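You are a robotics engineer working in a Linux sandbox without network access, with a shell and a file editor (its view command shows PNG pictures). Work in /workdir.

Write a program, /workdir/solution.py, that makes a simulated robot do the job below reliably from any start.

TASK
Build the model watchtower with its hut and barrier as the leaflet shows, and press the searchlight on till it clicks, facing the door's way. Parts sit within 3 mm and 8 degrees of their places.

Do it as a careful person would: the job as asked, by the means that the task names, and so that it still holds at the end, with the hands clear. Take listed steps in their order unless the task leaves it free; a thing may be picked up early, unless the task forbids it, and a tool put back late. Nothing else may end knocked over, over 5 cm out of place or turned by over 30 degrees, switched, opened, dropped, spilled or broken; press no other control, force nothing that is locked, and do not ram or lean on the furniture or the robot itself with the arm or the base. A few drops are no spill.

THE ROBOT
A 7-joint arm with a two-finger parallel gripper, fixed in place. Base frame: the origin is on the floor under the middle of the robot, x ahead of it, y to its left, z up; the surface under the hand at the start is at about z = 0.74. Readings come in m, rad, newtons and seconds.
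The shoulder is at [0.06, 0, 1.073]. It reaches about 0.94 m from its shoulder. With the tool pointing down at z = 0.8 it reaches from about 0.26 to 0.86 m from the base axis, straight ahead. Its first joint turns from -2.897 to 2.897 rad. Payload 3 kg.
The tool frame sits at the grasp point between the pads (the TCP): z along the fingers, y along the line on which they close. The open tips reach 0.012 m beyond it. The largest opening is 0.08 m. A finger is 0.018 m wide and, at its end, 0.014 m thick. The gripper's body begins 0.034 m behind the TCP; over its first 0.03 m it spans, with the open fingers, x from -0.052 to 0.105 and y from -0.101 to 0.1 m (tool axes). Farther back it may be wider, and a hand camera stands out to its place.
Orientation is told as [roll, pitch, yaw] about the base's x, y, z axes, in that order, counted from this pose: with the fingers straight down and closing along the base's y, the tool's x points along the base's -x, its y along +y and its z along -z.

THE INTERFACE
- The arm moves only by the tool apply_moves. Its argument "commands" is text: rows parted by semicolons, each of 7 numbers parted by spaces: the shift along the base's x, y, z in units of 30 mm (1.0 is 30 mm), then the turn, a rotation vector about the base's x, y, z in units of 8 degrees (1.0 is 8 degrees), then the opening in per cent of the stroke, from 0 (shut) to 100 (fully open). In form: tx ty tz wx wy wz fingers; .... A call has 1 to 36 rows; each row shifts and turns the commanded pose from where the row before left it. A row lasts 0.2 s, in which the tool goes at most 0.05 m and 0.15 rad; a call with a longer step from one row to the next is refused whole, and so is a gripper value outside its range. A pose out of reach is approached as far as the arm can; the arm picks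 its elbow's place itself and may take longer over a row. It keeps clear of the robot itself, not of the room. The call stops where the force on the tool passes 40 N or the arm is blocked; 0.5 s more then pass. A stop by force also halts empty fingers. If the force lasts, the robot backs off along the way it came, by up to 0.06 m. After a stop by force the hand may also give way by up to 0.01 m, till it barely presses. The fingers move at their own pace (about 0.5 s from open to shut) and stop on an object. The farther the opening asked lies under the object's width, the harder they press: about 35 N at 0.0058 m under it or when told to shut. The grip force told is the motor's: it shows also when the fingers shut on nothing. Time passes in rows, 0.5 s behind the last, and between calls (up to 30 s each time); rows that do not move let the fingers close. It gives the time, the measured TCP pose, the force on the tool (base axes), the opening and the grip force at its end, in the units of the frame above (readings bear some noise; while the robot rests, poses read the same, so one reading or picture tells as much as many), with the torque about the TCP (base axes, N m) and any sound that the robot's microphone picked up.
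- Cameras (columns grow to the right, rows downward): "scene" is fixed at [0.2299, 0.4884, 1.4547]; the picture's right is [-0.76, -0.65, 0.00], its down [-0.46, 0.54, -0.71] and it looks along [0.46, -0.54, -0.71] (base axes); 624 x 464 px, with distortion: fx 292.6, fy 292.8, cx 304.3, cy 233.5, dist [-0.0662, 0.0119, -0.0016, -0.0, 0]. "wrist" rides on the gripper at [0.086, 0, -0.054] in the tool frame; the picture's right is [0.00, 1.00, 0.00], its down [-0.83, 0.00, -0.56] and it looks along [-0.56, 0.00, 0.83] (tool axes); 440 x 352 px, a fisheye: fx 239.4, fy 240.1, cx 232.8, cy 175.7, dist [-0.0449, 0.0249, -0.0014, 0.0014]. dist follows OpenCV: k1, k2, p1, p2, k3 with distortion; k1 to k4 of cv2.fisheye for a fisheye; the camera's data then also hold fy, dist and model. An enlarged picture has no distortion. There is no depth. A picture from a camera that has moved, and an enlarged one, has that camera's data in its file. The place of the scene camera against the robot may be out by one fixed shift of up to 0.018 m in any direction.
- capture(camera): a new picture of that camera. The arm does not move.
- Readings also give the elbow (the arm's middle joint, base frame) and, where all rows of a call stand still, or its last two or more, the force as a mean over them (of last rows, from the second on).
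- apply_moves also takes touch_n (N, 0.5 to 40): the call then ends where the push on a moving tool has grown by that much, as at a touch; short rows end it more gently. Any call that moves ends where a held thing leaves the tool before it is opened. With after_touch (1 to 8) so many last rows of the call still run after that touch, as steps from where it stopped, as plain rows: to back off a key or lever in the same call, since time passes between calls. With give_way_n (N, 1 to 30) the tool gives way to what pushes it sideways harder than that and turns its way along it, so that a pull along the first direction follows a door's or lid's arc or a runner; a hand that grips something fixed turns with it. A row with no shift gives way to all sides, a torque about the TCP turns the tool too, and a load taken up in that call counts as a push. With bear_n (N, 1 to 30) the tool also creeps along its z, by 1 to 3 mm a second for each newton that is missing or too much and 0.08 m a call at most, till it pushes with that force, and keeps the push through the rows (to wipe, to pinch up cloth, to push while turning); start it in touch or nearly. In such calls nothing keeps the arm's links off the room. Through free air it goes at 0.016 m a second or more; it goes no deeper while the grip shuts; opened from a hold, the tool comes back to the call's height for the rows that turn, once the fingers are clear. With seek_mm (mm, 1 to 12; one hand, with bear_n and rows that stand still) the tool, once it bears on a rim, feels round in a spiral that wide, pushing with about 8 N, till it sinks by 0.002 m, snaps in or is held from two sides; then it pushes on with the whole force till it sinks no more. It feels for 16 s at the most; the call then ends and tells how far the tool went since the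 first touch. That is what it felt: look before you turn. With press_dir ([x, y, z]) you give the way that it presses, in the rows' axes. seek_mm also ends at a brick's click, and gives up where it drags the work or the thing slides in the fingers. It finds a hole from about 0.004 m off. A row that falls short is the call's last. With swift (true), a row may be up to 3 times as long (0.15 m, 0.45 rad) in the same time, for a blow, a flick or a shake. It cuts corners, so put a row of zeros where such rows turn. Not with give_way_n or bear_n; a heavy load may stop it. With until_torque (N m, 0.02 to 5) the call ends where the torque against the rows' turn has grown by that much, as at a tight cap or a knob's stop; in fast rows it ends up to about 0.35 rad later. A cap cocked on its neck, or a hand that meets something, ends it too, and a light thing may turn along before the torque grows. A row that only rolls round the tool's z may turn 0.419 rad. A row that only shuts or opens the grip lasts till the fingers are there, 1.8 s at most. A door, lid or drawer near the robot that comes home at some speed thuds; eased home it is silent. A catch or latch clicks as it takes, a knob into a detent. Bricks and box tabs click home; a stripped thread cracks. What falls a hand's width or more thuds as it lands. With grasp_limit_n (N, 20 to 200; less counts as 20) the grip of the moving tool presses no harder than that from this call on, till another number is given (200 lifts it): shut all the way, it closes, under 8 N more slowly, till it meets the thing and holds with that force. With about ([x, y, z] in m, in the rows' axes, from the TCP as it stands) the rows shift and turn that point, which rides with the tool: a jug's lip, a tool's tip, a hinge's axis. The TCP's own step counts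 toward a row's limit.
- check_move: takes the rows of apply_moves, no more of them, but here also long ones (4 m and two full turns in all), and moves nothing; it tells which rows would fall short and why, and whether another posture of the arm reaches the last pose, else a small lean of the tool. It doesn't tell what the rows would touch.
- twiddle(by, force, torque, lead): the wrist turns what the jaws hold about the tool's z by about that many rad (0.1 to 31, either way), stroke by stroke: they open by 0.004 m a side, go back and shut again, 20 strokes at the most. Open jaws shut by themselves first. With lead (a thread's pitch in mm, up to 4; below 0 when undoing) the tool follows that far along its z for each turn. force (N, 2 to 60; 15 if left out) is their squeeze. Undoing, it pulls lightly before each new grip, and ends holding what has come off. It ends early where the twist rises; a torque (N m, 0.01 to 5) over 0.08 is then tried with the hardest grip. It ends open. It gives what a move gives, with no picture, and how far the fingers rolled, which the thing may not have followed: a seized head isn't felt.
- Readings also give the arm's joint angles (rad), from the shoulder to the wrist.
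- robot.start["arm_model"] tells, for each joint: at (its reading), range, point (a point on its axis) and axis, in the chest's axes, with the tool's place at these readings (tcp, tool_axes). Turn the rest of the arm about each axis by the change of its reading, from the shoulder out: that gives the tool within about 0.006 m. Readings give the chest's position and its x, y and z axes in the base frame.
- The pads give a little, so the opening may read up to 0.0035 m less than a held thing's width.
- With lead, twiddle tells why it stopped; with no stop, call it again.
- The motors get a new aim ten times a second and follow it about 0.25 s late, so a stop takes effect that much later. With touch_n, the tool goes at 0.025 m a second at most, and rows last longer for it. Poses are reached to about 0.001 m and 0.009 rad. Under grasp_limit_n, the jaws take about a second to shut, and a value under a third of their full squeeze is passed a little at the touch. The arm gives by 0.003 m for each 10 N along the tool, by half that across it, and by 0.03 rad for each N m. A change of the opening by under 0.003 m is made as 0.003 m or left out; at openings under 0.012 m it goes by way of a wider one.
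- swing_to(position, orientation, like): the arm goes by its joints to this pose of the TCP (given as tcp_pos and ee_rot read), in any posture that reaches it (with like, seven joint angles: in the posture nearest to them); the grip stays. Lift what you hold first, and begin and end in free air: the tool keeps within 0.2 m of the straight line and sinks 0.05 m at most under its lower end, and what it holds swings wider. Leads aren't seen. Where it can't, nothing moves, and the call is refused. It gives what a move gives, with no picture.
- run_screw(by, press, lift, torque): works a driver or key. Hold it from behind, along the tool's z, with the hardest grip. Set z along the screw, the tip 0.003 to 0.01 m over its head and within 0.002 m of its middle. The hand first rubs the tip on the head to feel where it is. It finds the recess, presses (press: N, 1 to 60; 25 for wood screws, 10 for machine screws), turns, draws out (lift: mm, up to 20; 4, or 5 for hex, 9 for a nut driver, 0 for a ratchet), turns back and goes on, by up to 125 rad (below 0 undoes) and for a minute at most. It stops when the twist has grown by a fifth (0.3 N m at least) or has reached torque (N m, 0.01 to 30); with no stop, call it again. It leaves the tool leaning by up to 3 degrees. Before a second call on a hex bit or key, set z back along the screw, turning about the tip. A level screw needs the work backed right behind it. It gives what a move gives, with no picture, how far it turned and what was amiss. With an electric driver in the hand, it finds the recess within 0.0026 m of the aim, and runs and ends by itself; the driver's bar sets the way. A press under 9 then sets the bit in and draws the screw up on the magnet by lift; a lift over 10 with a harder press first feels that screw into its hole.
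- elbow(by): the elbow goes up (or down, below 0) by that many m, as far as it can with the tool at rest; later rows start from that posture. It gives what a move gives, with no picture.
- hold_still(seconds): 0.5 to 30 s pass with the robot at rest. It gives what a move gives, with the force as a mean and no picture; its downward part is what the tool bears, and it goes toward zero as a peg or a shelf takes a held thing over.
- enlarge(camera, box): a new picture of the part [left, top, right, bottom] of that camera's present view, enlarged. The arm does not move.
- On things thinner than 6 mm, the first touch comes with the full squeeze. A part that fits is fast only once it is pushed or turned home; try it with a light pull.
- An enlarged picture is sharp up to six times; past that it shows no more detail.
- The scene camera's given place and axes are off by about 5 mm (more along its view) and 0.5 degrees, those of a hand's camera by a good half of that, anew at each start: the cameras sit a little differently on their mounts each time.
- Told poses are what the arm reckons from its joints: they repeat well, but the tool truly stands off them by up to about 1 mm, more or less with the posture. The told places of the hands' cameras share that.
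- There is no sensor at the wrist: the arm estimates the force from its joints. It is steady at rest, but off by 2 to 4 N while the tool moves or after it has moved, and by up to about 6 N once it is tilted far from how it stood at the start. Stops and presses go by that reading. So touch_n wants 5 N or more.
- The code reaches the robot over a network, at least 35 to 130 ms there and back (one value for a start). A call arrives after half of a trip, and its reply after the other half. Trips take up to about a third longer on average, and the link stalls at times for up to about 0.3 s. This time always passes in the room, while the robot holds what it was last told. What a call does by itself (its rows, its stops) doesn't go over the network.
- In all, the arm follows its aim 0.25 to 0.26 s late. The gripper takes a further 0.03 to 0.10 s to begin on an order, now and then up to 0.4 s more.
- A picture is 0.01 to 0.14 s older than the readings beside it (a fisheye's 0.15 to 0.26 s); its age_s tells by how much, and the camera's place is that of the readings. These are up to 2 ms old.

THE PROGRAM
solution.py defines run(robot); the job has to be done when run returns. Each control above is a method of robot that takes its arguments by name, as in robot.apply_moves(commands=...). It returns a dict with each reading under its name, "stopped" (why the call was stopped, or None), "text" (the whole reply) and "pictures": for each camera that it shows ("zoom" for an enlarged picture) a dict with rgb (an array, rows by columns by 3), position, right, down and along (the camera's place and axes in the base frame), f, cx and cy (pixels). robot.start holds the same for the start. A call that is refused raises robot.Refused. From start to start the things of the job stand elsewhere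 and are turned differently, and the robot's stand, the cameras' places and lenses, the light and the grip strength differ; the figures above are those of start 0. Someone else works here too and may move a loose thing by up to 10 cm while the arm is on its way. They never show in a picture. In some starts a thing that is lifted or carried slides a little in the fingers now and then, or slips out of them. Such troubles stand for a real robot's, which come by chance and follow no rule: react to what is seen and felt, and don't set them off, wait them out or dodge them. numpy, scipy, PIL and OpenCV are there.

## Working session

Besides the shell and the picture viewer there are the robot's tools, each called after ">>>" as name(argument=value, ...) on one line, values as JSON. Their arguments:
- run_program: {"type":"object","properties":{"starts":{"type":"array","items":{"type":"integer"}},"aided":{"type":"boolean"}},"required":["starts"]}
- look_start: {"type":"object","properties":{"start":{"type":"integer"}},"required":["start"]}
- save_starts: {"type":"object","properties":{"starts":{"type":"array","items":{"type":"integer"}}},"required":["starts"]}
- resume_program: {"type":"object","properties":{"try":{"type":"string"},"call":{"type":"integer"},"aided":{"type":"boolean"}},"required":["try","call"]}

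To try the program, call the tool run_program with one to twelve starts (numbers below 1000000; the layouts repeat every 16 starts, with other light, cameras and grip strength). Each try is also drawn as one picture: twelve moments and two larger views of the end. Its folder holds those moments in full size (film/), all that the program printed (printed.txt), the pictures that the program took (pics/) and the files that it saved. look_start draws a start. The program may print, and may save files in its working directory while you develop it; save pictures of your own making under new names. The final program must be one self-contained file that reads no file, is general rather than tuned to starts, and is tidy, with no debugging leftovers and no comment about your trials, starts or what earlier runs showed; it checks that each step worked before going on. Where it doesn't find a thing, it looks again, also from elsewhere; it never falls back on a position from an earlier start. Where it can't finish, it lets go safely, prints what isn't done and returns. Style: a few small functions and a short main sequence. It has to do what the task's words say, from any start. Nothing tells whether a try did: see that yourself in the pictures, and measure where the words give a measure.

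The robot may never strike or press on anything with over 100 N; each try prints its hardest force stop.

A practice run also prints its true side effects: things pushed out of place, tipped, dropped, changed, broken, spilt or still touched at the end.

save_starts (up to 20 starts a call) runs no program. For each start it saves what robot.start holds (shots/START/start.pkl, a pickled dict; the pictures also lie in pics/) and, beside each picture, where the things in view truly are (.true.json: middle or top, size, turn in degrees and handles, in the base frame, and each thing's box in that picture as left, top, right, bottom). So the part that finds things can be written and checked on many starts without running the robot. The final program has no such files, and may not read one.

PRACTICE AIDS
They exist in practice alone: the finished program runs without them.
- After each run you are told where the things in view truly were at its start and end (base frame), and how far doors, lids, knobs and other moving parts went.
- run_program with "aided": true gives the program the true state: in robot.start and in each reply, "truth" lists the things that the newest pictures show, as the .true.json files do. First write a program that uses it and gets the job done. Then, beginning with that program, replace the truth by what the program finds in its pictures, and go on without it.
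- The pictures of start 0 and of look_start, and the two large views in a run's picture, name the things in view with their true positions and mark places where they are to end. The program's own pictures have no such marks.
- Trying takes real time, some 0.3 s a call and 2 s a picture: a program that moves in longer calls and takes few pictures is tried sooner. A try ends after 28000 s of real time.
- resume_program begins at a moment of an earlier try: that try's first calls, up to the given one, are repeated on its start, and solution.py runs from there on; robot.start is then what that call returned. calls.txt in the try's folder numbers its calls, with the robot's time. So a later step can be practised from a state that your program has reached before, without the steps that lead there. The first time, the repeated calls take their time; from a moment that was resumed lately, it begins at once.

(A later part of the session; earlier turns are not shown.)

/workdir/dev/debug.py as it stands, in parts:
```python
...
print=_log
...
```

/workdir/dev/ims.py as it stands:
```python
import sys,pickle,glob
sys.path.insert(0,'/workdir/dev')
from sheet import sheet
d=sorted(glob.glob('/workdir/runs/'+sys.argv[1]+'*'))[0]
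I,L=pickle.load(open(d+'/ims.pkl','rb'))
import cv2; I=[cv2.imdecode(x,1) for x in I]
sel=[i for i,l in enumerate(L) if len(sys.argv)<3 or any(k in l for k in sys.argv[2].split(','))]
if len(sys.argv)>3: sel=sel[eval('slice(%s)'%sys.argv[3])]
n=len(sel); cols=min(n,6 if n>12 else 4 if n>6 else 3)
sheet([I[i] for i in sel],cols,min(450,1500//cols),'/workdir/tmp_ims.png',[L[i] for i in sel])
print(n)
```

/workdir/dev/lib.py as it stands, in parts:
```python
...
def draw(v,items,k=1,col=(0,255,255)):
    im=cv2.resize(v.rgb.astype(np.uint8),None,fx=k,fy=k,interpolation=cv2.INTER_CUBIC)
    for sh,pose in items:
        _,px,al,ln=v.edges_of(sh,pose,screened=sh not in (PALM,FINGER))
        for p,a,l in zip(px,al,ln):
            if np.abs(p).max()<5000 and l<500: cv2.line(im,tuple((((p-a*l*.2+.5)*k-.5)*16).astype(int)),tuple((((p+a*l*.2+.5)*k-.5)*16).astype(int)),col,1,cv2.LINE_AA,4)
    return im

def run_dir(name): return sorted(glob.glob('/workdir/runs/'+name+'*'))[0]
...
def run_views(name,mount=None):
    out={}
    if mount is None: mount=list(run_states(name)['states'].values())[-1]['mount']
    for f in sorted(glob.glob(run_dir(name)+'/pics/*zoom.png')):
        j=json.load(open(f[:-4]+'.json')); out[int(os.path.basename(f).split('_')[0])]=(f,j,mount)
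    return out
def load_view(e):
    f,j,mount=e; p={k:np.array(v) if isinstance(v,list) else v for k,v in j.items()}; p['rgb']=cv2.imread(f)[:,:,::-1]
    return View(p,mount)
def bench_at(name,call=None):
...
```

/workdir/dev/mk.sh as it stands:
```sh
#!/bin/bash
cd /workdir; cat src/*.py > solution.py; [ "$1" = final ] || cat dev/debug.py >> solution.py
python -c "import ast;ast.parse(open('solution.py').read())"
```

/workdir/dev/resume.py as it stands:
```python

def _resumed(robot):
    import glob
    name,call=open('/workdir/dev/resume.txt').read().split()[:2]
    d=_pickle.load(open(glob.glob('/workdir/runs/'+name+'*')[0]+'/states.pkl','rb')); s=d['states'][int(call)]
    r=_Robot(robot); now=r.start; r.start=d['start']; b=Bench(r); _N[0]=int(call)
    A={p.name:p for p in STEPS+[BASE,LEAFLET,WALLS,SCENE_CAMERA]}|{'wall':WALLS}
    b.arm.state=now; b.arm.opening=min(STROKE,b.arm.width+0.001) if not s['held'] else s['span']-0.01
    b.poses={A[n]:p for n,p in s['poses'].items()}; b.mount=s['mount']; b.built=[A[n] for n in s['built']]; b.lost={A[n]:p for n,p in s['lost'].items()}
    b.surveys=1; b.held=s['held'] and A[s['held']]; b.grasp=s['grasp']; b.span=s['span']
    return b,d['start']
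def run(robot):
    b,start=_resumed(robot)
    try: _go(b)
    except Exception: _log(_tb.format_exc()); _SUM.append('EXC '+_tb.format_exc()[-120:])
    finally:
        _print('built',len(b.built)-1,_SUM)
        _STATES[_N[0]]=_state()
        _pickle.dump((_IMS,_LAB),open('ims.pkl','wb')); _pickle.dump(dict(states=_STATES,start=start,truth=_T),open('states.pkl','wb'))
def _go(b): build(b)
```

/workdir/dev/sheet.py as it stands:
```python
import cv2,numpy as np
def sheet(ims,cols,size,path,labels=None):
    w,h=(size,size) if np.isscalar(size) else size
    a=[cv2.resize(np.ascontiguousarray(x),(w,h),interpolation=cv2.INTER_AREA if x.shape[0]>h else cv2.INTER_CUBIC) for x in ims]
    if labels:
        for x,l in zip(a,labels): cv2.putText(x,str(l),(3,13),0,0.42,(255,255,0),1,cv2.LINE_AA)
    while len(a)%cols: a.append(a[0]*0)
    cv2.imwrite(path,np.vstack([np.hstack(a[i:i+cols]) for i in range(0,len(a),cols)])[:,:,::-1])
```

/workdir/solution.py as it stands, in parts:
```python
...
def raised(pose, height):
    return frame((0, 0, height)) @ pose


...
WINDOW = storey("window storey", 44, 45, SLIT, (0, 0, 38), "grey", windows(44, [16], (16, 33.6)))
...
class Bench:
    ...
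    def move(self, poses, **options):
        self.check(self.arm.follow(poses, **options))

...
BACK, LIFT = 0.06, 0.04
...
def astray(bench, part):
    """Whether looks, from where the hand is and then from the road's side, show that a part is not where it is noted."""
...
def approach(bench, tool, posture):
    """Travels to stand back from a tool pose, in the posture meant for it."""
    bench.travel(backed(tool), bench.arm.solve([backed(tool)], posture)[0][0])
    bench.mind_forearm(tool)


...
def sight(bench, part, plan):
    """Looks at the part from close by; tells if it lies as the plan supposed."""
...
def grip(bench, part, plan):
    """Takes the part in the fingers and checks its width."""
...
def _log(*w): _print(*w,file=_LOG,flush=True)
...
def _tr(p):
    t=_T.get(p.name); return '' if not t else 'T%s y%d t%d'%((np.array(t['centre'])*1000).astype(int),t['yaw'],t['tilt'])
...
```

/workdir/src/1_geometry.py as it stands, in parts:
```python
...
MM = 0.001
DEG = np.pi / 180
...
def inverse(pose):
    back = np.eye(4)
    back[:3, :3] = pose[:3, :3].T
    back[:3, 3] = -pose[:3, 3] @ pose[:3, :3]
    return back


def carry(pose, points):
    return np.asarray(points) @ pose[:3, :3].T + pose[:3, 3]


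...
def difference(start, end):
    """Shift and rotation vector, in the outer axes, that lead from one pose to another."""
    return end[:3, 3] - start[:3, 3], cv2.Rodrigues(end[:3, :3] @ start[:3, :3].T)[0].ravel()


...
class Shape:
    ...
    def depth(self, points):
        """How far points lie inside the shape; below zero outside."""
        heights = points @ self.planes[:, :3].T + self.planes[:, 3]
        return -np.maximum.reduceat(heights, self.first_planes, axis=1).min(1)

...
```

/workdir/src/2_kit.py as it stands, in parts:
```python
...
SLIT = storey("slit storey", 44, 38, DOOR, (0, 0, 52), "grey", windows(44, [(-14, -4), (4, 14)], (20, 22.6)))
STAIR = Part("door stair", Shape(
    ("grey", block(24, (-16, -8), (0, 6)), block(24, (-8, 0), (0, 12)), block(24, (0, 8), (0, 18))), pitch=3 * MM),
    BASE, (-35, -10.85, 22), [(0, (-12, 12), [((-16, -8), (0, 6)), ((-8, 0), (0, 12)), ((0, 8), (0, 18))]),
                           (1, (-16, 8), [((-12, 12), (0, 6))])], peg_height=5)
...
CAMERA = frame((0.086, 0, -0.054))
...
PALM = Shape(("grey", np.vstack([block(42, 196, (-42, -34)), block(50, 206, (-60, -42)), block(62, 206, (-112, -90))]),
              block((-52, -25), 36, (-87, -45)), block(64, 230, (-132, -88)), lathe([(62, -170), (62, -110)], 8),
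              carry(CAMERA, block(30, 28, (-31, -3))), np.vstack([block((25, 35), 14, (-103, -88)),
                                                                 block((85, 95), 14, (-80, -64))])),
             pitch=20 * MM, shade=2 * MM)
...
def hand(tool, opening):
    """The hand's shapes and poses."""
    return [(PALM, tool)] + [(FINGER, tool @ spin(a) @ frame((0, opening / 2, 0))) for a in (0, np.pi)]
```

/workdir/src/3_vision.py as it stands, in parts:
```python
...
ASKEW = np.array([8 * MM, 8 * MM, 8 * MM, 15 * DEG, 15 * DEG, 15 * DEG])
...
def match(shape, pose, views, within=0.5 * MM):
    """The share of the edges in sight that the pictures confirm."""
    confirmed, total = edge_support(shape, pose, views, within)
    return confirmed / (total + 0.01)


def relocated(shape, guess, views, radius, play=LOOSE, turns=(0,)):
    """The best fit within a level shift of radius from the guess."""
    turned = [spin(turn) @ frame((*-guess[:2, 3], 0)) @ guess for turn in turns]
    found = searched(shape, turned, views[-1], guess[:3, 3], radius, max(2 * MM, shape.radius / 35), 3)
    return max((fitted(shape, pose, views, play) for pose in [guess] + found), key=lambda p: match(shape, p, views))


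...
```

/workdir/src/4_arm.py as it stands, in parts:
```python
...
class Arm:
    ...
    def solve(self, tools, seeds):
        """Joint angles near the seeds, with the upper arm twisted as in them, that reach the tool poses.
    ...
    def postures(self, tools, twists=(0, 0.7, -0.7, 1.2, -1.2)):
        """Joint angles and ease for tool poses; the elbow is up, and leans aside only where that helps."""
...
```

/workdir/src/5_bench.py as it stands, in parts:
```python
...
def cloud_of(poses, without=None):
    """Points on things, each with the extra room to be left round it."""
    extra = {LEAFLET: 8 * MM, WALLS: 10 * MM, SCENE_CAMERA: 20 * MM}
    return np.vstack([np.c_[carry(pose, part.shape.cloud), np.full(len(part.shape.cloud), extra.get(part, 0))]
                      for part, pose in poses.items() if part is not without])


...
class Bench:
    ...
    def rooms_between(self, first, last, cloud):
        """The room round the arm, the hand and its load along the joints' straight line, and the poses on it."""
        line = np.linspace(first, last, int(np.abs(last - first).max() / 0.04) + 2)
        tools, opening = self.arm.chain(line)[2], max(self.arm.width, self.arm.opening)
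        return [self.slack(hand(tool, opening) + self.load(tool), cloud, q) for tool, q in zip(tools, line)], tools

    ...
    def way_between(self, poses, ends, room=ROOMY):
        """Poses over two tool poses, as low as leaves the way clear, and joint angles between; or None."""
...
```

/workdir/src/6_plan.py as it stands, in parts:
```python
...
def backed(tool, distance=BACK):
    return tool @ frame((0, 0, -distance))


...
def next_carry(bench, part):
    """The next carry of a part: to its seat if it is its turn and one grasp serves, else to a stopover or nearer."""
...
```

```bash
cd /workdir && cut -c1-200 runs/024_start107/log.txt | grep -v "Trying" | sed -n '/plan window/,/^412/p' | awk '!/ after /||!s[$1]++' | head -60
```

```text
283 462s plan window storey FINAL grasp [ 0.   0.  34.3] z[ 0.  0. -1.] x[-0. -1.  0.] span44 open60/60 goal[750.  217.5 852. ] up1.0 j3 0.0/0.0 cpu79
287 470s take window storey [ 0.1 -0.9  0. ] [ 0.1  0.  -0.3] m0.82/0.54 [600.7  90.4 766.6] T[599  92 766] y-8 t0
290 475s grip -0.1 35.3 [-0.3, 0.2, -1.4]
294 480s held window storey [0.5 0.2 0.4] [ 0.  -0.2  0. ] m0.80/0.52
294 480s support slit storey [ 0.  -0.7 -0.5] [0.  0.  0.3] m0.37/0.55 [750.1 216.8 836.5] T[817 220 773] y180 t135
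296 483s held window storey [-0.1  0.3 -0.1] [ 0.1 -0.1 -0.1] m0.91/0.52
296 483s support slit storey [-0.1  0.5  0.1] [-0.   0.  -0.4] m0.44/0.20 [749.9 217.3 836.6] T[817 220 773] y180 t135
296 483s aim [ 0.3  0.  -0.3] [ 0.1  0.3 -0. ]
297 486s down None [-0.2 -0.2 -5.8] [ 0.   0.2 -0. ] [0.0, 0.2, -1.2]
301 490s after window storey [ 0.1 -1.8  3.4] [ 0.6 -0.6  1.9] m0.28/0.51 [749.9 215.4 881.9] T[571 195 762] y176 t90
304 494s after window storey [-0.1  0.   1.1] [0.5 0.2 0.7] m0.22/0.99 [750.1 217.3 879.6] T[571 195 762] y176 t90
307 499s after window storey [-0.  -0.1  0.5] [ 0.3 -0.2  0.6] m0.21/1.59 [749.9 217.3 879. ] T[571 195 762] y176 t90
311 506s after window storey [-0.1  0.3  0.1] [0.5 0.1 0. ] m0.21/2.11 [749.9 217.6 878.6] T[571 195 762] y176 t90
311 506s TROUBLE the window storey does not sit where it should
314 510s seen tower base [ 3.1 -0.1  0.5] [ 0.  -0.1 -0.6] m0.91/2.14 [733.1 182.4 755.6] T[732 184 755] y-90 t0
315 510s after door stair [-1.   1.1  0.8] [1.2 0.5 1.1] m0.68/0.29 [714.3 218.3 771.8] T[718 219 771] y-90 t0
316 510s after slit storey [ 0.2  0.6 -0.4] [ 1.5 -0.1 -0.1] m0.33/0.48 [750.2 217.5 836.6] T[817 220 773] y180 t135
318 512s after slit storey [-1.   0.5  0.9] [ 1.3  0.  -0.2] m0.30/1.01 [749.  217.5 837.8] T[817 220 773] y180 t135
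321 516s after slit storey [-0.4  0.2 -0.1] [ 0.7  0.1 -0.7] m0.30/1.50 [749.6 217.4 836.9] T[817 220 773] y180 t135
325 523s after slit storey [-0.2  0.5 -0.3] [ 1.1  0.2 -0.3] m0.31/2.06 [749.9 217.5 836.7] T[817 220 773] y180 t135
326 523s after pointed roof [ 1.2 -1.5 -0.5] [-0.   0.1 -0.6] m0.57/0.29 [759.1 133.  815. ] T[760 136 815] y0 t0
327 523s after door storey [0.6 0.5 0.1] [-0.5 -0.4 -0.3] m0.49/0.54 [750.3 218.2 792.1] T[752 219 792] y-90 t0
330 527s after door storey [ 1.  -0.4 -0.7] [-0.6  0.2 -0.9] m0.50/0.99 [751.1 217.4 791.3] T[752 219 792] y-90 t0
333 532s after door storey [ 0.9 -0.5 -0.1] [-1.1  0.1 -0.5] m0.46/1.55 [751.  217.6 791.9] T[752 219 792] y-90 t0
339 542s after door storey [ 1.1 -0.5 -0.1] [-1.  -0.4 -0.5] m0.46/2.06 [750.9 217.6 791.9] T[752 219 792] y-90 t0
379 622s seen slit storey [0. 0. 0.] [0. 0. 0.] m0.67/0.60 [756.  219.1 796.3] T[817 220 773] y180 t135
385 632s seen door storey [0. 0. 0.] [0. 0. 0.] m0.81/0.62 [753.4 216.5 793. ] T[752 219 792] y-90 t0
386 632s after door storey [4.  0.7 0.7] [ 0.2 -2.9 -0.3] m0.60/0.60 [752.5 218.1 792.6] T[752 219 792] y-90 t0
386 632s plan slit storey FINAL grasp [ 0.  0. 32.] z[ 0.  0. -1.] x[-0.  1.  0.] span44 open60/60 goal[750.  217.5 814. ] up1.0 j3 0.0/0.0 cpu112
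389 639s take slit storey [-0.8 -0.9  0. ] [ 0.2  1.1 -0.4] m0.90/0.14 [753.3 217.3 798.2] T[817 220 773] y180 t135
392 644s grip -0.1 35.1 [0.5, -0.1, -0.5]
396 648s held slit storey [-0.7  0.3  1.6] [ 0.1 -0.1 -0.1] m0.73/0.46
396 648s support door storey [ 1.2 -0.  -0.3] [ 0.  -0.1  0.4] m0.30/0.55 [751.2 217.5 791.7] T[749 218 902] y-90 t0
398 651s held slit storey [-0.3  0.  -0.1] [ 0.1 -0.1 -0.1] m0.78/0.46
398 651s support door storey [ 1.1 -0.1  0.1] [-0.  -0.   0.1] m0.40/0.20 [752.2 217.4 791.8] T[751 219 840] y-89 t0
398 651s aim [-0.5 -0.4  0.1] [-0.1  0.  -0.2]
399 655s down None [-0.6 -0.2 -5.9] [ 0.1 -0.   0.2] [-0.6, -1.4, -0.8]
403 658s after slit storey [-0.   0.  -0.1] [-0.1  0.4  0.5] m0.40/0.49 [750.1 217.6 836.9] T[817 220 773] y180 t135
405 660s after slit storey [ 0.2 -0.1 -0.6] [-0.4 -1.4  0.6] m0.35/0.89 [749.7 217.5 836.4] T[817 220 773] y180 t135
408 665s after slit storey [-0.1 -0.2 -0.5] [-0.8  0.5 -0.6] m0.30/1.46 [750.2 217.6 836.5] T[817 220 773] y180 t135
412 672s after slit storey [ 0.   0.1 -0.6] [-0.1 -0.   0.4] m0.32/1.96 [750.  217.7 836.4] T[817 220 773] y180 t135
```

```bash
cd /workdir && cut -c1-200 runs/024_start111/log.txt | grep -v "Trying\| aim \| support \| held " | sed -n '1,8p;/plan slit/,/^242/p' | head -40; echo; cut -c1-200 runs/024_start110/log.txt | grep "plan" | head -12
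```

```text
119 199s plan door stair DRAG grasp [16.3 -4.9 17. ] z[-0.5  0.1 -0.9] x[ 0.8 -0.2 -0.5] span22 open36/36 goal[642.4 613.  740. ] up1.0 j3 0.0/0.0 cpu39
124 209s take door stair [-0.5 -0.4 -0. ] [ 0.  -0.   0.5] m0.81/0.23 [696.7 595.9 749. ] T[697 597 749] y-154 t0
127 215s grip -16.0 0.0 [0.0, 1.6, -0.9]
138 233s plan door stair None cpu44
138 233s plan sentry hut FINAL grasp [ 0.   0.  30.8] z[ 0.  0. -1.] x[-0.  1.  0.] span34 open50/50 goal[723.8 198.1 762. ] up1.0 j3 0.0/0.0 cpu48
141 241s take sentry hut [-0.6 -0.4  0. ] [-0.   0.   0.4] m0.91/0.39 [479.1 522.2 764.6] T[479 523 764] y115 t0
144 247s grip 0.0 37.3 [-0.4, 0.4, 0.4]
153 263s down T [ 0.3 -0.5  0.1] [-0.  -0.   0.2] [-0.9, 0.8, 1.1]
205 355s plan slit storey FINAL grasp [ 0.   0.  28.8] z[ 0.3  0.  -0.9] x[-0.9  0.  -0.3] span44 open60/60 goal[734.6 280.8 814. ] up1.0 j3 0.0/0.0 cpu68
209 360s take slit storey [-0.4 -7.   0. ] [ 0.  -0.  -0.9] m0.19/0.45 [707.8 504.4 763. ] T[766 524 763] y39 t0
209 360s TROUBLE the slit storey is not where it was
217 371s plan door stair None cpu72
217 371s plan slit storey FINAL grasp [ 0.  0. 32.] z[ 0.6 -0.  -0.8] x[ 0.8 -0.   0.6] span44 open60/60 goal[734.6 280.8 814. ] up1.0 j3 0.7/0.0 cpu76
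222 382s take slit storey [-0.7 -0.3  0.1] [-0.   0.   0.7] m0.89/0.47 [766.6 523.1 763.1] T[766 524 763] y39 t0
225 387s grip 0.0 36.9 [0.3, 1.3, 0.8]
233 400s down T [0.  0.4 0.7] [0.1 0.3 0.1] [-0.6, 0.2, -0.6]
237 404s after slit storey [ 0.1 -0.1  1.1] [-0.   0.6 -0.1] m0.88/0.47 [734.9 280.7 838.1] T[734 282 837] y-13 t0
237 404s plan door stair None cpu77
237 404s TROUBLE no grasp reaches the door stair
240 410s seen tower base [0.1 0.3 0.1] [ 0.1 -0.1  0.4] m0.92/2.29 [707.3 251.4 755.2] T[707 252 755] y-103 t0
241 410s after slit storey [-0.1  0.7  0.7] [-0.2 -0.4 -0. ] m0.81/0.55 [734.4 281.6 837.7] T[734 282 837] y-13 t0
242 410s after pointed roof [ 3.4 -0.6 -1.9] [ 0.2 -0.4  0.2] m0.77/0.35 [727.2 197.5 813.7] T[723 199 815] y167 t0

115 191s plan sentry hut FINAL grasp [ 0.   0.  30.8] z[ 0.  0. -1.] x[ 1. -0.  0.] span34 open50/50 goal[725.7 197.2 762. ] up1.0 j3 0.0/0.0 cpu41
135 227s plan door storey FINAL grasp [ 0.   0.  41.7] z[-0.   0.2 -1. ] x[-0.   1.   0.2] span44 open60/60 goal[653.4 155.6 762. ] up1.0 j3 0.0/0.0 cpu43
170 276s plan pointed roof FINAL grasp [ 0.   0.  16.5] z[ 0.  0. -1.] x[-0. -1.  0.] span42 open58/58 goal[725.7 197.2 804. ] up1.0 j3 0.0/0.0 cpu52
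188 309s plan slit storey FINAL grasp [ 0.   0.  28.8] z[ 0.2  0.  -1. ] x[-1.   0.  -0.2] span44 open60/60 goal[653.4 155.6 814. ] up1.0 j3 0.0/0.0 cpu54
211 344s plan door stair STOP grasp [ 0.   0.5 16.5] z[ 0.  0. -1.] x[-0. -1.  0.] span24 open40/40 goal[424.1 397.9 740.9] up1.0 j3 0.0/0.0 cpu57
230 369s plan door stair FINAL grasp [ 0. -7. 18.] z[-0.   0.3 -0.9] x[-0.   0.9  0.3] span24 open40/40 goal[666.2 127.5 762. ] up1.0 j3 0.0/0.0 cpu60
269 424s plan window storey FINAL grasp [ 0.   0.  34.3] z[ 0.  0. -1.] x[-1.  0.  0.] span44 open60/60 goal[653.4 155.6 852. ] up1.0 j3 0.0/0.0 cpu63
295 464s plan striped barrier STOP grasp [ 0.   0.  17.8] z[ 0.2  0.  -1. ] x[-1.   0.  -0.2] span22 open38/38 goal[413.3 371.6 740.9] up1.0 j3 0.0/0.0 cpu71
327 518s plan striped barrier STOP grasp [ 0.   0.  17.8] z[ 0.2 -0.  -1. ] x[ 1.  -0.   0.2] span22 open38/38 goal[473.3 351.6 740.9] up1.0 j3 0.0/0.0 cpu78
355 560s plan striped barrier STOP grasp [ 0.   0.  17.8] z[ 0.3 -0.  -0.9] x[ 0.9 -0.   0.3] span22 open38/38 goal[413.3 371.6 740.9] up1.0 j3 0.0/0.0 cpu85
383 603s plan striped barrier STOP grasp [ 0.   0.  17.8] z[ 0.3  0.  -0.9] x[-0.9  0.  -0.3] span22 open38/38 goal[473.3 351.6 740.9] up1.0 j3 0.0/0.0 cpu92
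415 654s plan striped barrier STOP grasp [ 0.  0. 16.] z[ 0.  0. -1.] x[ 1. -0.  0.] span22 open38/38 goal[453.8 395.  740.9] up1.0 j3 0.0/0.0 cpu99
```

```bash
cd /workdir && cut -c1-220 runs/024_start107/log.txt | grep -v "Trying\| aim " | sed -n '/^2[0-9][0-9].* plan slit/,/plan window/p' | head -40; grep -n "^  [#~]" runs/024_start107/log.txt | cut -c1-200 | head; python dev/ims.py 024_start107 "slit,stair" 0,16
```

```text
1:  ~44 like [ 0.   0.   0.   2.4  0.3  0.6 -1.4] got [ 0.2  0.  -0.2  2.4  0.3  0.6 -1.4] from [ 0.3  0.  -0.2  2.4  0.1  0.6 -0.5]
2:  ~62 like [ 0.4 -0.   0.   2.5 -0.   0.6  0.3] got [ 0.2 -0.   0.2  2.5 -0.   0.6  0.3] from [ 0.2 -0.2  0.   2.7  0.2  0.6 -0.6]
3:  ~112 like [-0.5 -0.   0.   2.5  0.3  0.6 -1.5] got [-0.2 -0.  -0.3  2.5  0.3  0.6 -1.4] from [-0.2 -0.  -0.2  2.5  0.1  0.6 -0.6]
245:  ~717 like [ 1.3 -0.1  0.   2.5 -0.3  0.6  1.3] got [ 1.1 -0.1  0.2  2.5 -0.3  0.6  1.3] from [ 0.9  0.2  0.   2.1 -0.2  0.8  0.3]
16
```

View /workdir/tmp_ims.png

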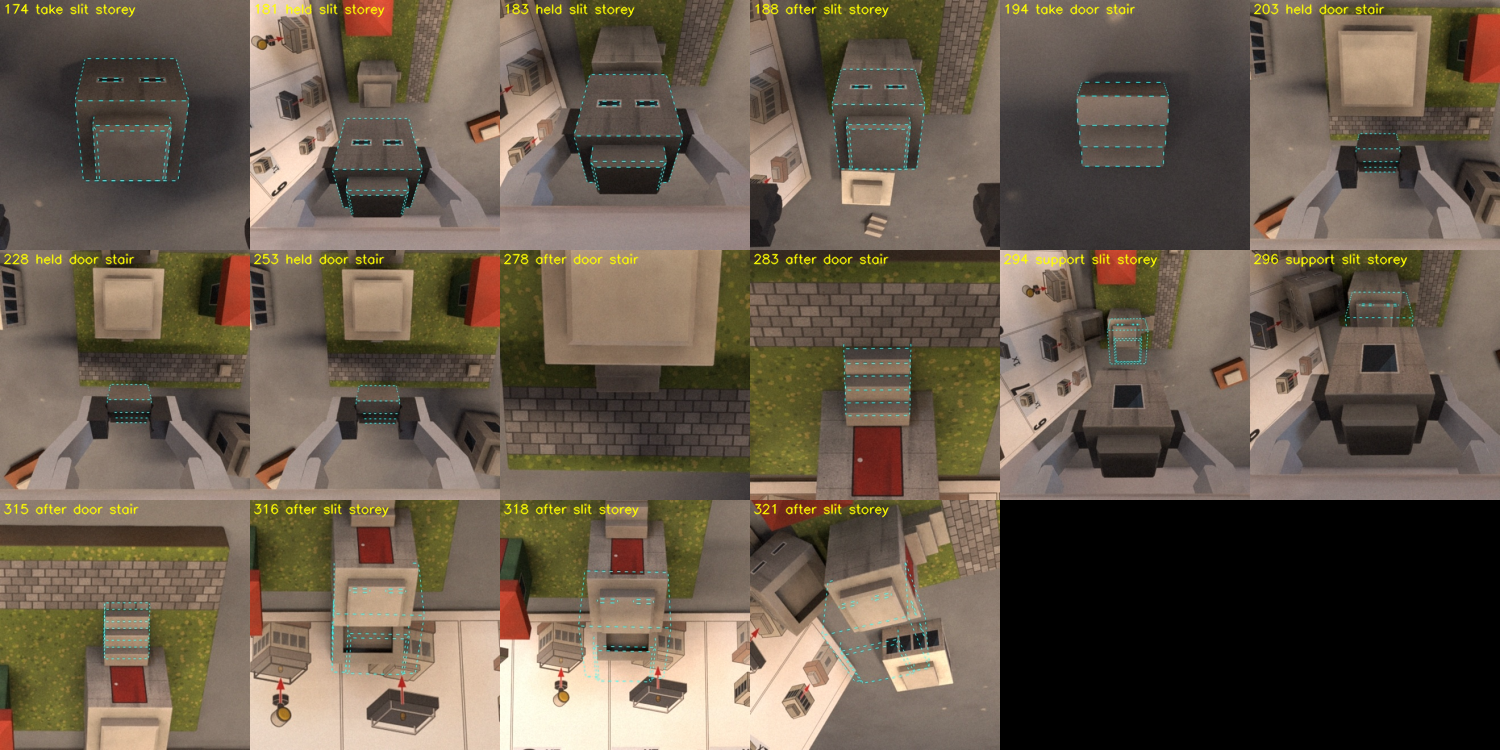

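```bash
cd /workdir && cut -c1-200 runs/024_start107/log.txt | grep -v "Trying" | sed -n '/^188 .*plan/,/plan window/p' | grep -v " aim " | sed 's/tower base//; s/door stair//' | awk 'NR<22 || /down/ || /after/ || /held/' | head -64; sed -n '270,288p' runs/024_start107/calls.txt | tr '\n' '|'
```

```text
188 331s plan  FINAL grasp [ 0.  -5.5 19.5] z[-0.   0.3 -0.9] x[-0.   0.9  0.3] span24 open40/40 goal[719.2 217.5 762. ] up1.0 j3 0.7/0.7 cpu74
194 344s take  [-1.5  1.  -0. ] [-0. -0. -0.] m0.88/0.17 [752.7 467.3 749. ] T[751 467 749] y-28 t0
197 349s grip -0.5 35.1 [-0.9, -0.5, 0.5]
203 357s held  [-0.1  0.2  0.1] [0.  0.4 0. ] m0.84/0.13
203 357s support  [ 0.5  0.8 -1. ] [-0.2 -0.   0.2] m0.84/1.49 [730.5 183.4 754.1] T[728 183 755] y-90 t0
205 361s support  [-0.  0.  0.] [ 0. -0.  0.] m0.47/0.02 [730.4 183.4 754. ] T[728 183 755] y-90 t0
206 363s down T [ 0.2 -0.1  4.3] [-0.2 -0.2  0.3] [-0.2, -0.4, 0.0]
208 364s support  [-0.  0.  0.] [ 0. -0.  0.] m0.45/0.02 [730.4 183.4 754. ] T[728 183 755] y-90 t0
209 367s down T [0.3 0.5 4.8] [-0.2 -0.2 -0.2] [0.0, -1.2, 0.9]
211 368s support  [ 0.  -0.2 -0. ] [-0.   0.  -0.2] m0.39/0.01 [730.4 183.2 754. ] T[728 183 755] y-90 t0
212 370s down T [-0.3  0.4  4.8] [ 0.3  0.1 -0.2] [0.6, -0.4, -1.4]
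214 371s support  [ 0.  -0.2 -0. ] [-0.   0.  -0.1] m0.45/0.02 [730.4 183.2 754. ] T[729 183 755] y-90 t0
215 374s down T [0.6 0.7 4.5] [-0.2 -0.1  0.4] [1.7, -0.3, -1.0]
217 375s support  [-0.   0.1  0. ] [ 0.  -0.   0.1] m0.34/0.02 [730.4 183.5 754. ] T[729 183 755] y-90 t0
218 377s down T [ 0.4 -1.3  4.8] [ 0.3  0.2 -0.2] [0.8, -0.9, -0.3]
220 378s support  [ 0.  -0.1 -0. ] [-0.   0.  -0.1] m0.37/0.02 [730.4 183.3 754. ] T[729 183 755] y-90 t0
221 381s down T [-0.2  0.4  5.7] [-0.1 -0.3 -0.1] [0.8, -1.6, 0.4]
223 382s support  [ 0. -0. -0.] [-0.  0. -0.] m0.01/0.01 [730.4 183.4 754. ] T[729 183 755] y-90 t0
224 385s down T [-0.8  0.3  4.7] [-0.   0.3  0.3] [-2.6, -2.3, 1.0]
228 388s held  [ 0.5 -0.1  0.3] [-0.1 -0.4 -0.1] m0.82/0.14
228 388s support  [ 0.7  0.4 -0.2] [ 0.1  0.  -0.3] m0.49/1.48 [730.7 182.9 754.9] T[733 184 755] y-91 t0
231 394s down T [0.5 0.2 5. ] [-0.  -0.3  0.3] [-1.0, 0.5, -0.7]
234 398s down T [0.8 0.  5. ] [-0.1 -0.1 -0.2] [-0.5, 0.2, -0.9]
237 401s down T [ 0.5 -0.3  5. ] [ 0.4  0.1 -0.3] [-0.7, -0.6, -0.3]
240 405s down T [0.2 0.  5. ] [-0.1 -0.1  0.3] [-0.6, -0.4, -0.4]
243 408s down T [0.8 0.7 5.1] [-0.1 -0.1  0.3] [0.4, -0.2, -0.3]
246 412s down T [ 1.2 -0.3  4.9] [ 0.1  0.3 -0.1] [0.2, -0.4, -0.4]
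249 417s down T [1.5 0.6 3. ] [ 0.3 -0.1 -0. ] [-0.4, -0.6, -0.5]
253 420s held  [0.1 0.1 0.2] [ 0.  -0.4  0. ] m0.83/0.14
256 426s down T [0.4 0.2 4.1] [ 0.1 -0.1  0.2] [1.0, 0.5, 0.3]
259 430s down T [ 0.3 -0.6  4. ] [ 0.1 -0.3  0.1] [0.5, -0.2, -0.4]
262 434s down T [0.8 0.6 4.2] [-0.1  0.1 -0.4] [-0.1, -0.2, 0.1]
265 438s down T [0.3 0.2 4.2] [ 0.  -0.2  0.2] [1.0, -0.1, -0.8]
268 441s down T [-0.5 -0.3  4.2] [-0.2  0.  -0.3] [0.1, 0.0, -0.4]
271 445s down T [0.1 0.1 4. ] [ 0.1 -0.4  0.1] [-0.8, -0.5, -0.6]
274 450s down None [ 1.1  0.4 -1. ] [-0.1  0.   0. ] [1.1, -0.5, 4.7]
278 454s after  [0. 0. 0.] [0. 0. 0.] m0.00/0.00 [715.2 217.5 771. ] T[717 219 771] y-90 t0
283 462s after  [-0.2  0.1 -1.8] [-0.  -0.   0.4] m0.58/0.21 [715.  217.6 769.2] T[717 219 771] y-90 t0
270 442.3 s enlarge|271 445.1 s apply_moves|272 446.1 s apply_moves|273 446.2 s enlarge|274 449.8 s apply_moves|275 451.2 s apply_moves|276 453.0 s apply_moves|277 454.0 s apply_moves|278 454.1 s enlarge|279 455.8 s swing_to|280 457.8 s swing_to|281 459.9 s swing_to|282 462.0 s swing_to|283 462.1 s enlarge|284 465.2 s apply_moves|285 467.4 s swing_to|286 469.6 s swing_to|287 469.7 s enlarge|288 470.7 s apply_moves|
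```

```bash
cd /workdir && cat > dev/pv.py <<'E'
from lib import *
n=sys.argv[1]; lo,hi=int(sys.argv[2]),int(sys.argv[3]); kind=sys.argv[4] if len(sys.argv)>4 else 'wrist'
calls=[int(l.split()[0]) for l in open(run_dir(n)+'/calls.txt') if 'enlarge' in l]
ks=sorted(run_views(n)); m=list(zip(calls,ks))
a=max(k for c,k in m if c<=lo); b=min(k for c,k in m if c>=hi); c_of={k:c for c,k in m}
fs=[f for f in sorted(glob.glob(run_dir(n)+'/pics/*.png'),key=lambda f:int(os.path.basename(f).split('_')[0])) if a<=int(os.path.basename(f).split('_')[0])<=b and any(k in f for k in kind.split(','))]
print(len(fs)); fs=fs[::max(1,len(fs)//16)]
L=[os.path.basename(f)[:-4]+' c%s'%c_of.get(int(os.path.basename(f).split('_')[0]),'') for f in fs]
sheet([cv2.imread(f)[:,:,::-1] for f in fs],4,(380,300),'/workdir/tmp_ims.png',L)
E
ls runs/024_start107/pics | sed 's/.*_//' | sort | uniq -c; OMP_NUM_THREADS=1 python dev/pv.py 024_start107 273 290 wrist,scene,zoom
```

```text
      1 scene.json
      1 scene.png
      1 wrist.json
      1 wrist.png
    350 zoom.json
    350 zoom.png
5
```

View /workdir/tmp_ims.png

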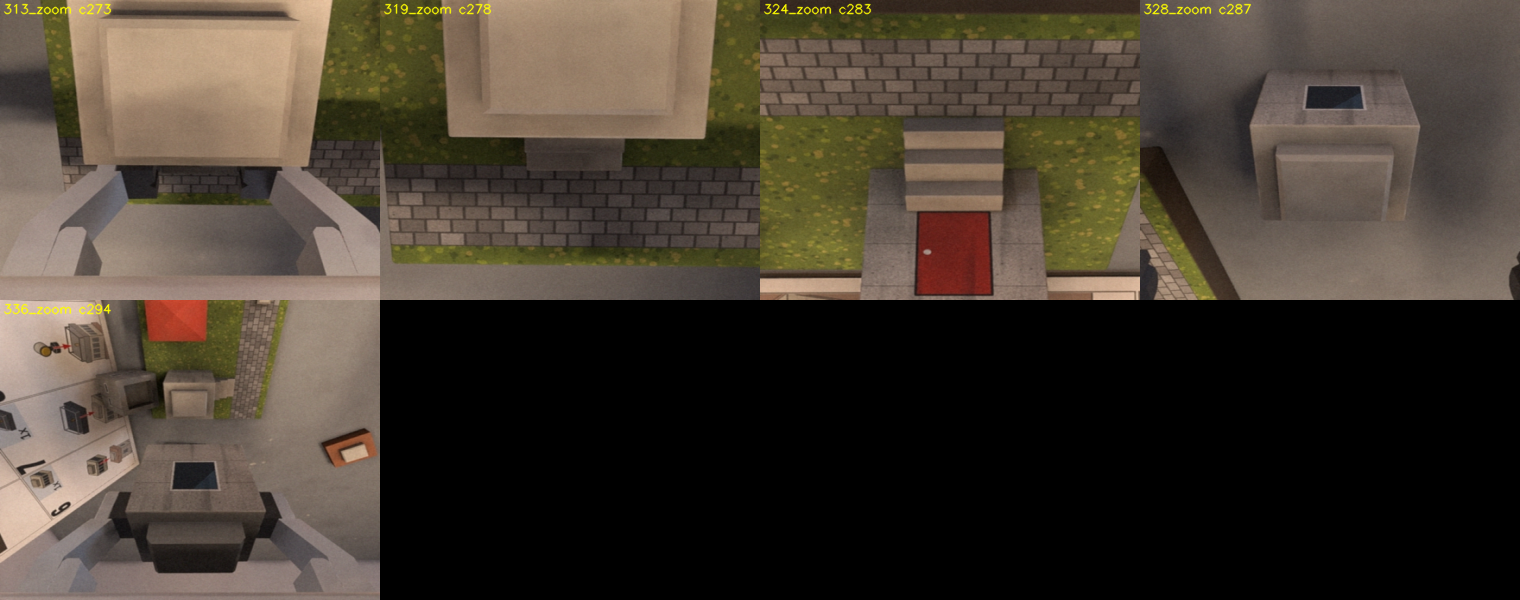

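```bash
cd /workdir && cat > dev/q15.py <<'E'
from lib import *
n='024_start107'; b=bench_at(n,283); b.surveys=1; V=run_views(n)
import glob
def tool_of(k):
    v=load_view(V[k]); j=V[k][1]; return v
# tool poses from planned stair grasp
b0=bench_at(n,188); b0.surveys=1; plan=next_carry(b0,STAIR); print(plan.postures[1],plan.grasp[:3,3])
t0=backed(plan.goal@plan.grasp); q0=b.arm.solve([t0],plan.postures[1])[0][0]; print('cam',carry(t0,CAMERA[:3,3]),load_view(V[319]).eye)
q1=b.arm.joints; t1=b.arm.tool; print(q0,q1,t0[:3,3],t1[:3,3])
tools,st=b.way_between([t0,t1],[q0,q1]); print([t[:3,3] for t in tools]); print(st)
cl=cloud_of({SLIT:b.poses[SLIT]})
for a,c in zip([q0,*st],[*st,q1]):
    r,ts=b.rooms_between(a,c,cl); print((np.array(r)/MM).round()[::max(1,len(r)//25)])
print(b.poses[SLIT][:3,3],[ (s is PALM, (-s.depth(carry(inverse(p),cl[:,:3]))).min()) for s,p in hand(t1,.08)])
E
OMP_NUM_THREADS=1 python dev/q15.py; ls runs/024_start107/film
```

```text
[-0.32  0.99  0.7   1.71 -1.34  0.59 -1.96] [ 0.   -0.01  0.02]
cam [0.76 0.22 0.92] [0.76 0.22 0.92]
[-0.34  0.77  0.7   1.88 -1.18  0.55 -2.  ] [ 0.31  0.38  0.02  2.16 -0.52  0.26  0.81] [0.69 0.22 0.84] [0.65 0.22 0.89]
[array([0.67, 0.21, 0.87]), array([0.65, 0.22, 0.89])]
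[[-0.36  0.62  0.7   2.   -1.06  0.51 -2.05]
 [ 0.31  0.38  0.02  2.16 -0.52  0.26  0.81]]
[16. 20. 24. 28. 32.]
[32. 33. 32. 32. 31. 30. 28. 27. 24. 21. 17. 16. 16. 17. 17. 17. 18. 19. 19. 20. 21. 22. 22. 22. 23. 25. 28. 34. 36. 38. 50. 50. 50. 50. 50. 50. 50.]
[50. 50.]
[0.75 0.22 0.81] [(True, np.float64(0.10003325297072449)), (False, np.float64(0.05823498542805761)), (False, np.float64(0.05823498542805739))]
00_0s.png
01_47s.png
02_101s.png
03_149s.png
04_236s.png
05_388s.png
06_592s.png
07_782s.png
08_970s.png
09_1136s.png
10_1410s.png
11_1713s.png
```

```bash
cd /workdir && cat > dev/x_when.py <<'E'

def _go(b):
    _N[0]=278; r=b.arm.robot; raw=r.r
    def watch(name):
        f=getattr(r,name)
        def g(**k):
            out=f(**k); c=raw.capture(camera='scene'); tr=c.get('truth') or []
            for t in (tr['things'] if isinstance(tr,dict) else tr): _T[t['name']]=t
            _log('W',_N[0],name,np.round(out['joint angles'],2).tolist(),np.round(k.get('like',[]),2).tolist(),np.round(out['tcp_pos'],3).tolist(),_tr(SLIT)); return out
        setattr(r,name,g)
    watch('swing_to'); watch('apply_moves')
    astray(b,STAIR); p=next_carry(b,WINDOW); sight(b,WINDOW,p); grip(b,WINDOW,p); b.move([raised(b.arm.tool,LIFT)],stride=.02)
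    approach(b,raised(p.goal,.011)@b.grasp,p.postures[1])
E
echo "024_start107 283" > dev/resume.txt; dev/mk.sh; cat dev/resume.py dev/x_when.py >> solution.py
```

```text
(no output)
```

>>> resume_program(try="024_start107", call=278, aided=true)

```text
start 107: the program ran to its end; ended at 480 s after 29 calls; force stops 0; side effects: tower window is still touched; picture: runs/025_start107/film.png
truly, at the start (base frame, m): tower base middle [0.729, 0.183, 0.755], turned -90.0 degrees; door storey middle [0.565, -0.144, 0.77], turned -94.0 degrees; slit storey middle [0.563, 0.452, 0.763], turned 146.0 degrees; window storey middle [0.599, 0.092, 0.766], turned -8.0 degrees; tower ledge middle [0.528, 0.339, 0.751], turned -58.0 degrees; lookout cabin middle [0.76, 0.355, 0.762], turned -94.0 degrees; railed roof middle [0.704, 0.017, 0.752], turned -120.0 degrees; door stair middle [0.751, 0.467, 0.749], turned -28.0 degrees; sentry hut middle [0.572, 0.209, 0.764], turned -122.0 degrees; pointed roof middle [0.547, -0.073, 0.751], turned -114.0 degrees; striped barrier middle [0.473, 0.041, 0.752], turned -29.0 degrees; searchlight middle [0.651, -0.164, 0.75], turned 127.0 degrees
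truly, at the end (base frame, m): tower base middle [0.732, 0.184, 0.755], turned -90.0 degrees; door storey middle [0.752, 0.219, 0.792], turned -90.0 degrees; slit storey middle [0.817, 0.22, 0.773], turned 180.0 degrees; window storey middle [0.749, 0.219, 0.95], turned 0.0 degrees; tower ledge middle [0.528, 0.339, 0.751], turned -58.0 degrees; lookout cabin middle [0.76, 0.355, 0.762], turned -94.0 degrees; railed roof middle [0.704, 0.017, 0.752], turned -120.0 degrees; door stair middle [0.717, 0.219, 0.771], turned -90.0 degrees; sentry hut middle [0.76, 0.136, 0.786], turned -90.0 degrees; pointed roof middle [0.76, 0.136, 0.815], turned 0.0 degrees; striped barrier middle [0.473, 0.041, 0.752], turned -29.0 degrees; searchlight middle [0.651, -0.164, 0.75], turned 127.0 degrees; leaflet middle [0.928, 0.165, 0.873], turned -90.0 degrees
built 5 []
```

```bash
cd /workdir && cut -c1-220 runs/025_start107/log.txt
```

```text
279 454s after door stair [0. 0. 0.] [0. 0. 0.] m0.00/0.00 [715.2 217.5 771. ] T[717 219 771] y-90 t0
W 280 swing_to [-0.31, 0.6, 0.65, 2.0, -1.0, 0.49, -2.09] [-0.32, 0.61, 0.66, 2.0, -1.01, 0.5, -2.08] [0.673, 0.21, 0.874] T[817 220 773] y180 t135
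W 281 swing_to [-0.1, 0.53, 0.43, 2.06, -0.84, 0.41, -1.13] [-0.11, 0.53, 0.44, 2.05, -0.84, 0.42, -1.13] [0.654, 0.218, 0.86] T[817 220 773] y180 t135
W 282 swing_to [0.09, 0.46, 0.24, 2.11, -0.68, 0.34, -0.16] [0.11, 0.46, 0.22, 2.11, -0.67, 0.34, -0.17] [0.646, 0.218, 0.869] T[817 220 773] y180 t135
W 283 swing_to [0.32, 0.38, 0.02, 2.17, -0.52, 0.26, 0.8] [0.33, 0.38, 0.0, 2.17, -0.5, 0.26, 0.79] [0.646, 0.218, 0.894] T[817 220 773] y180 t135
284 462s after door stair [3.4 1.  0.2] [-0.   0.1 -0.1] m0.91/0.21 [718.6 218.5 771.2] T[717 219 771] y-90 t0
W 285 apply_moves [0.32, 0.38, 0.02, 2.16, -0.52, 0.26, 0.81] [] [0.646, 0.218, 0.894] T[817 220 773] y180 t135
W 286 swing_to [0.23, 0.39, 0.02, 2.2, -0.27, 0.39, -0.22] [0.24, 0.39, 0.01, 2.2, -0.26, 0.39, -0.23] [0.631, 0.146, 0.863] T[817 220 773] y180 t135
W 287 swing_to [0.15, 0.39, 0.02, 2.23, -0.02, 0.52, -1.25] [0.17, 0.39, 0.0, 2.23, -0.0, 0.52, -1.26] [0.6, 0.092, 0.834] T[817 220 773] y180 t135
288 469s take window storey [ 0.  -0.7  0.2] [ 0.1  0.  -0.4] m0.79/0.54 [600.7  90.6 766.7] T[599  92 766] y-8 t0
W 289 apply_moves [0.15, 0.39, 0.02, 2.23, -0.02, 0.52, -1.25] [] [0.6, 0.092, 0.834] T[817 220 773] y180 t135
W 290 apply_moves [0.14, 0.54, 0.02, 2.2, -0.03, 0.4, -1.24] [] [0.601, 0.09, 0.774] T[817 220 773] y180 t135
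W 291 apply_moves [0.14, 0.54, 0.02, 2.2, -0.03, 0.4, -1.24] [] [0.601, 0.09, 0.774] T[817 220 773] y180 t135
291 475s grip -0.1 34.9 [-0.5, -0.2, -1.0]
W 292 apply_moves [0.14, 0.44, 0.03, 2.22, -0.03, 0.48, -1.24] [] [0.6, 0.091, 0.814] T[817 220 773] y180 t135
W 293 apply_moves [0.13, 0.36, 0.03, 2.23, -0.02, 0.55, -1.24] [] [0.601, 0.091, 0.849] T[817 220 773] y180 t135
W 294 swing_to [0.31, 0.65, -0.01, 1.41, 0.0, 1.08, -1.27] [0.31, 0.66, 0.0, 1.4, -0.0, 1.08, -1.27] [0.75, 0.218, 0.957] T[817 220 773] y180 t135
```

```bash
cd /workdir && cat > dev/q16.py <<'E'
from lib import *
n='024_start107'; b=bench_at(n,283); V=run_views(n)
calls=[int(l.split()[0]) for l in open(run_dir(n)+'/calls.txt') if 'enlarge' in l]; m=dict(zip(calls,sorted(V)))
ims=[];L=[]
for c in (203,205,223,228,253,255,273,278):
    v=load_view(V[m[c]]); ims.append(draw(v,[(SLIT.shape,b.poses[SLIT])])); L.append(c)
    p=relocated(SLIT.shape,b.poses[SLIT],[v],.008,ASKEW); s,t=difference(b.poses[SLIT],p); print(c,s/MM,t/DEG,match(SLIT.shape,p,[v]),v.eye)
sheet(ims,4,380,'/workdir/tmp_ims.png',L)
E
OMP_NUM_THREADS=1 python dev/q16.py; ls runs/025_start107/pics | head -5
```

```text
203 [ 0.54  0.71 -0.44] [-0.39  0.1  -0.33] 0.8892289532224181 [0.76 0.22 0.93]
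205 [-1.53 -0.9   4.96] [-0.06  6.82  0.3 ] 0.5545474448855946 [0.78 0.22 0.87]
223 [-0.84 -0.23  2.  ] [-0.06  3.82 -0.42] 0.7975180146180031 [0.78 0.22 0.87]
228 [ 5.24  0.96 -1.75] [ 0.77  1.05 -0.58] 0.6649590764708779 [0.76 0.22 0.93]
253 [ 6.36 -1.83 -1.75] [-3.14  0.19  0.27] 0.636817409056952 [0.76 0.22 0.93]
255 [-0.47 -3.04  0.65] [ 0.46  1.68 -0.1 ] 0.5176576638543067 [0.78 0.22 0.87]
273 [ 1.07 -0.44 -0.5 ] [ 0.08  0.47 -0.03] 0.5948875994883233 [0.78 0.22 0.87]
278 [-1.38  0.29  0.03] [ 0.47  1.77 -0.74] 0.7763325968578637 [0.76 0.22 0.92]
320_zoom.json
320_zoom.png
321_zoom.json
321_zoom.png
323_scene.json
```

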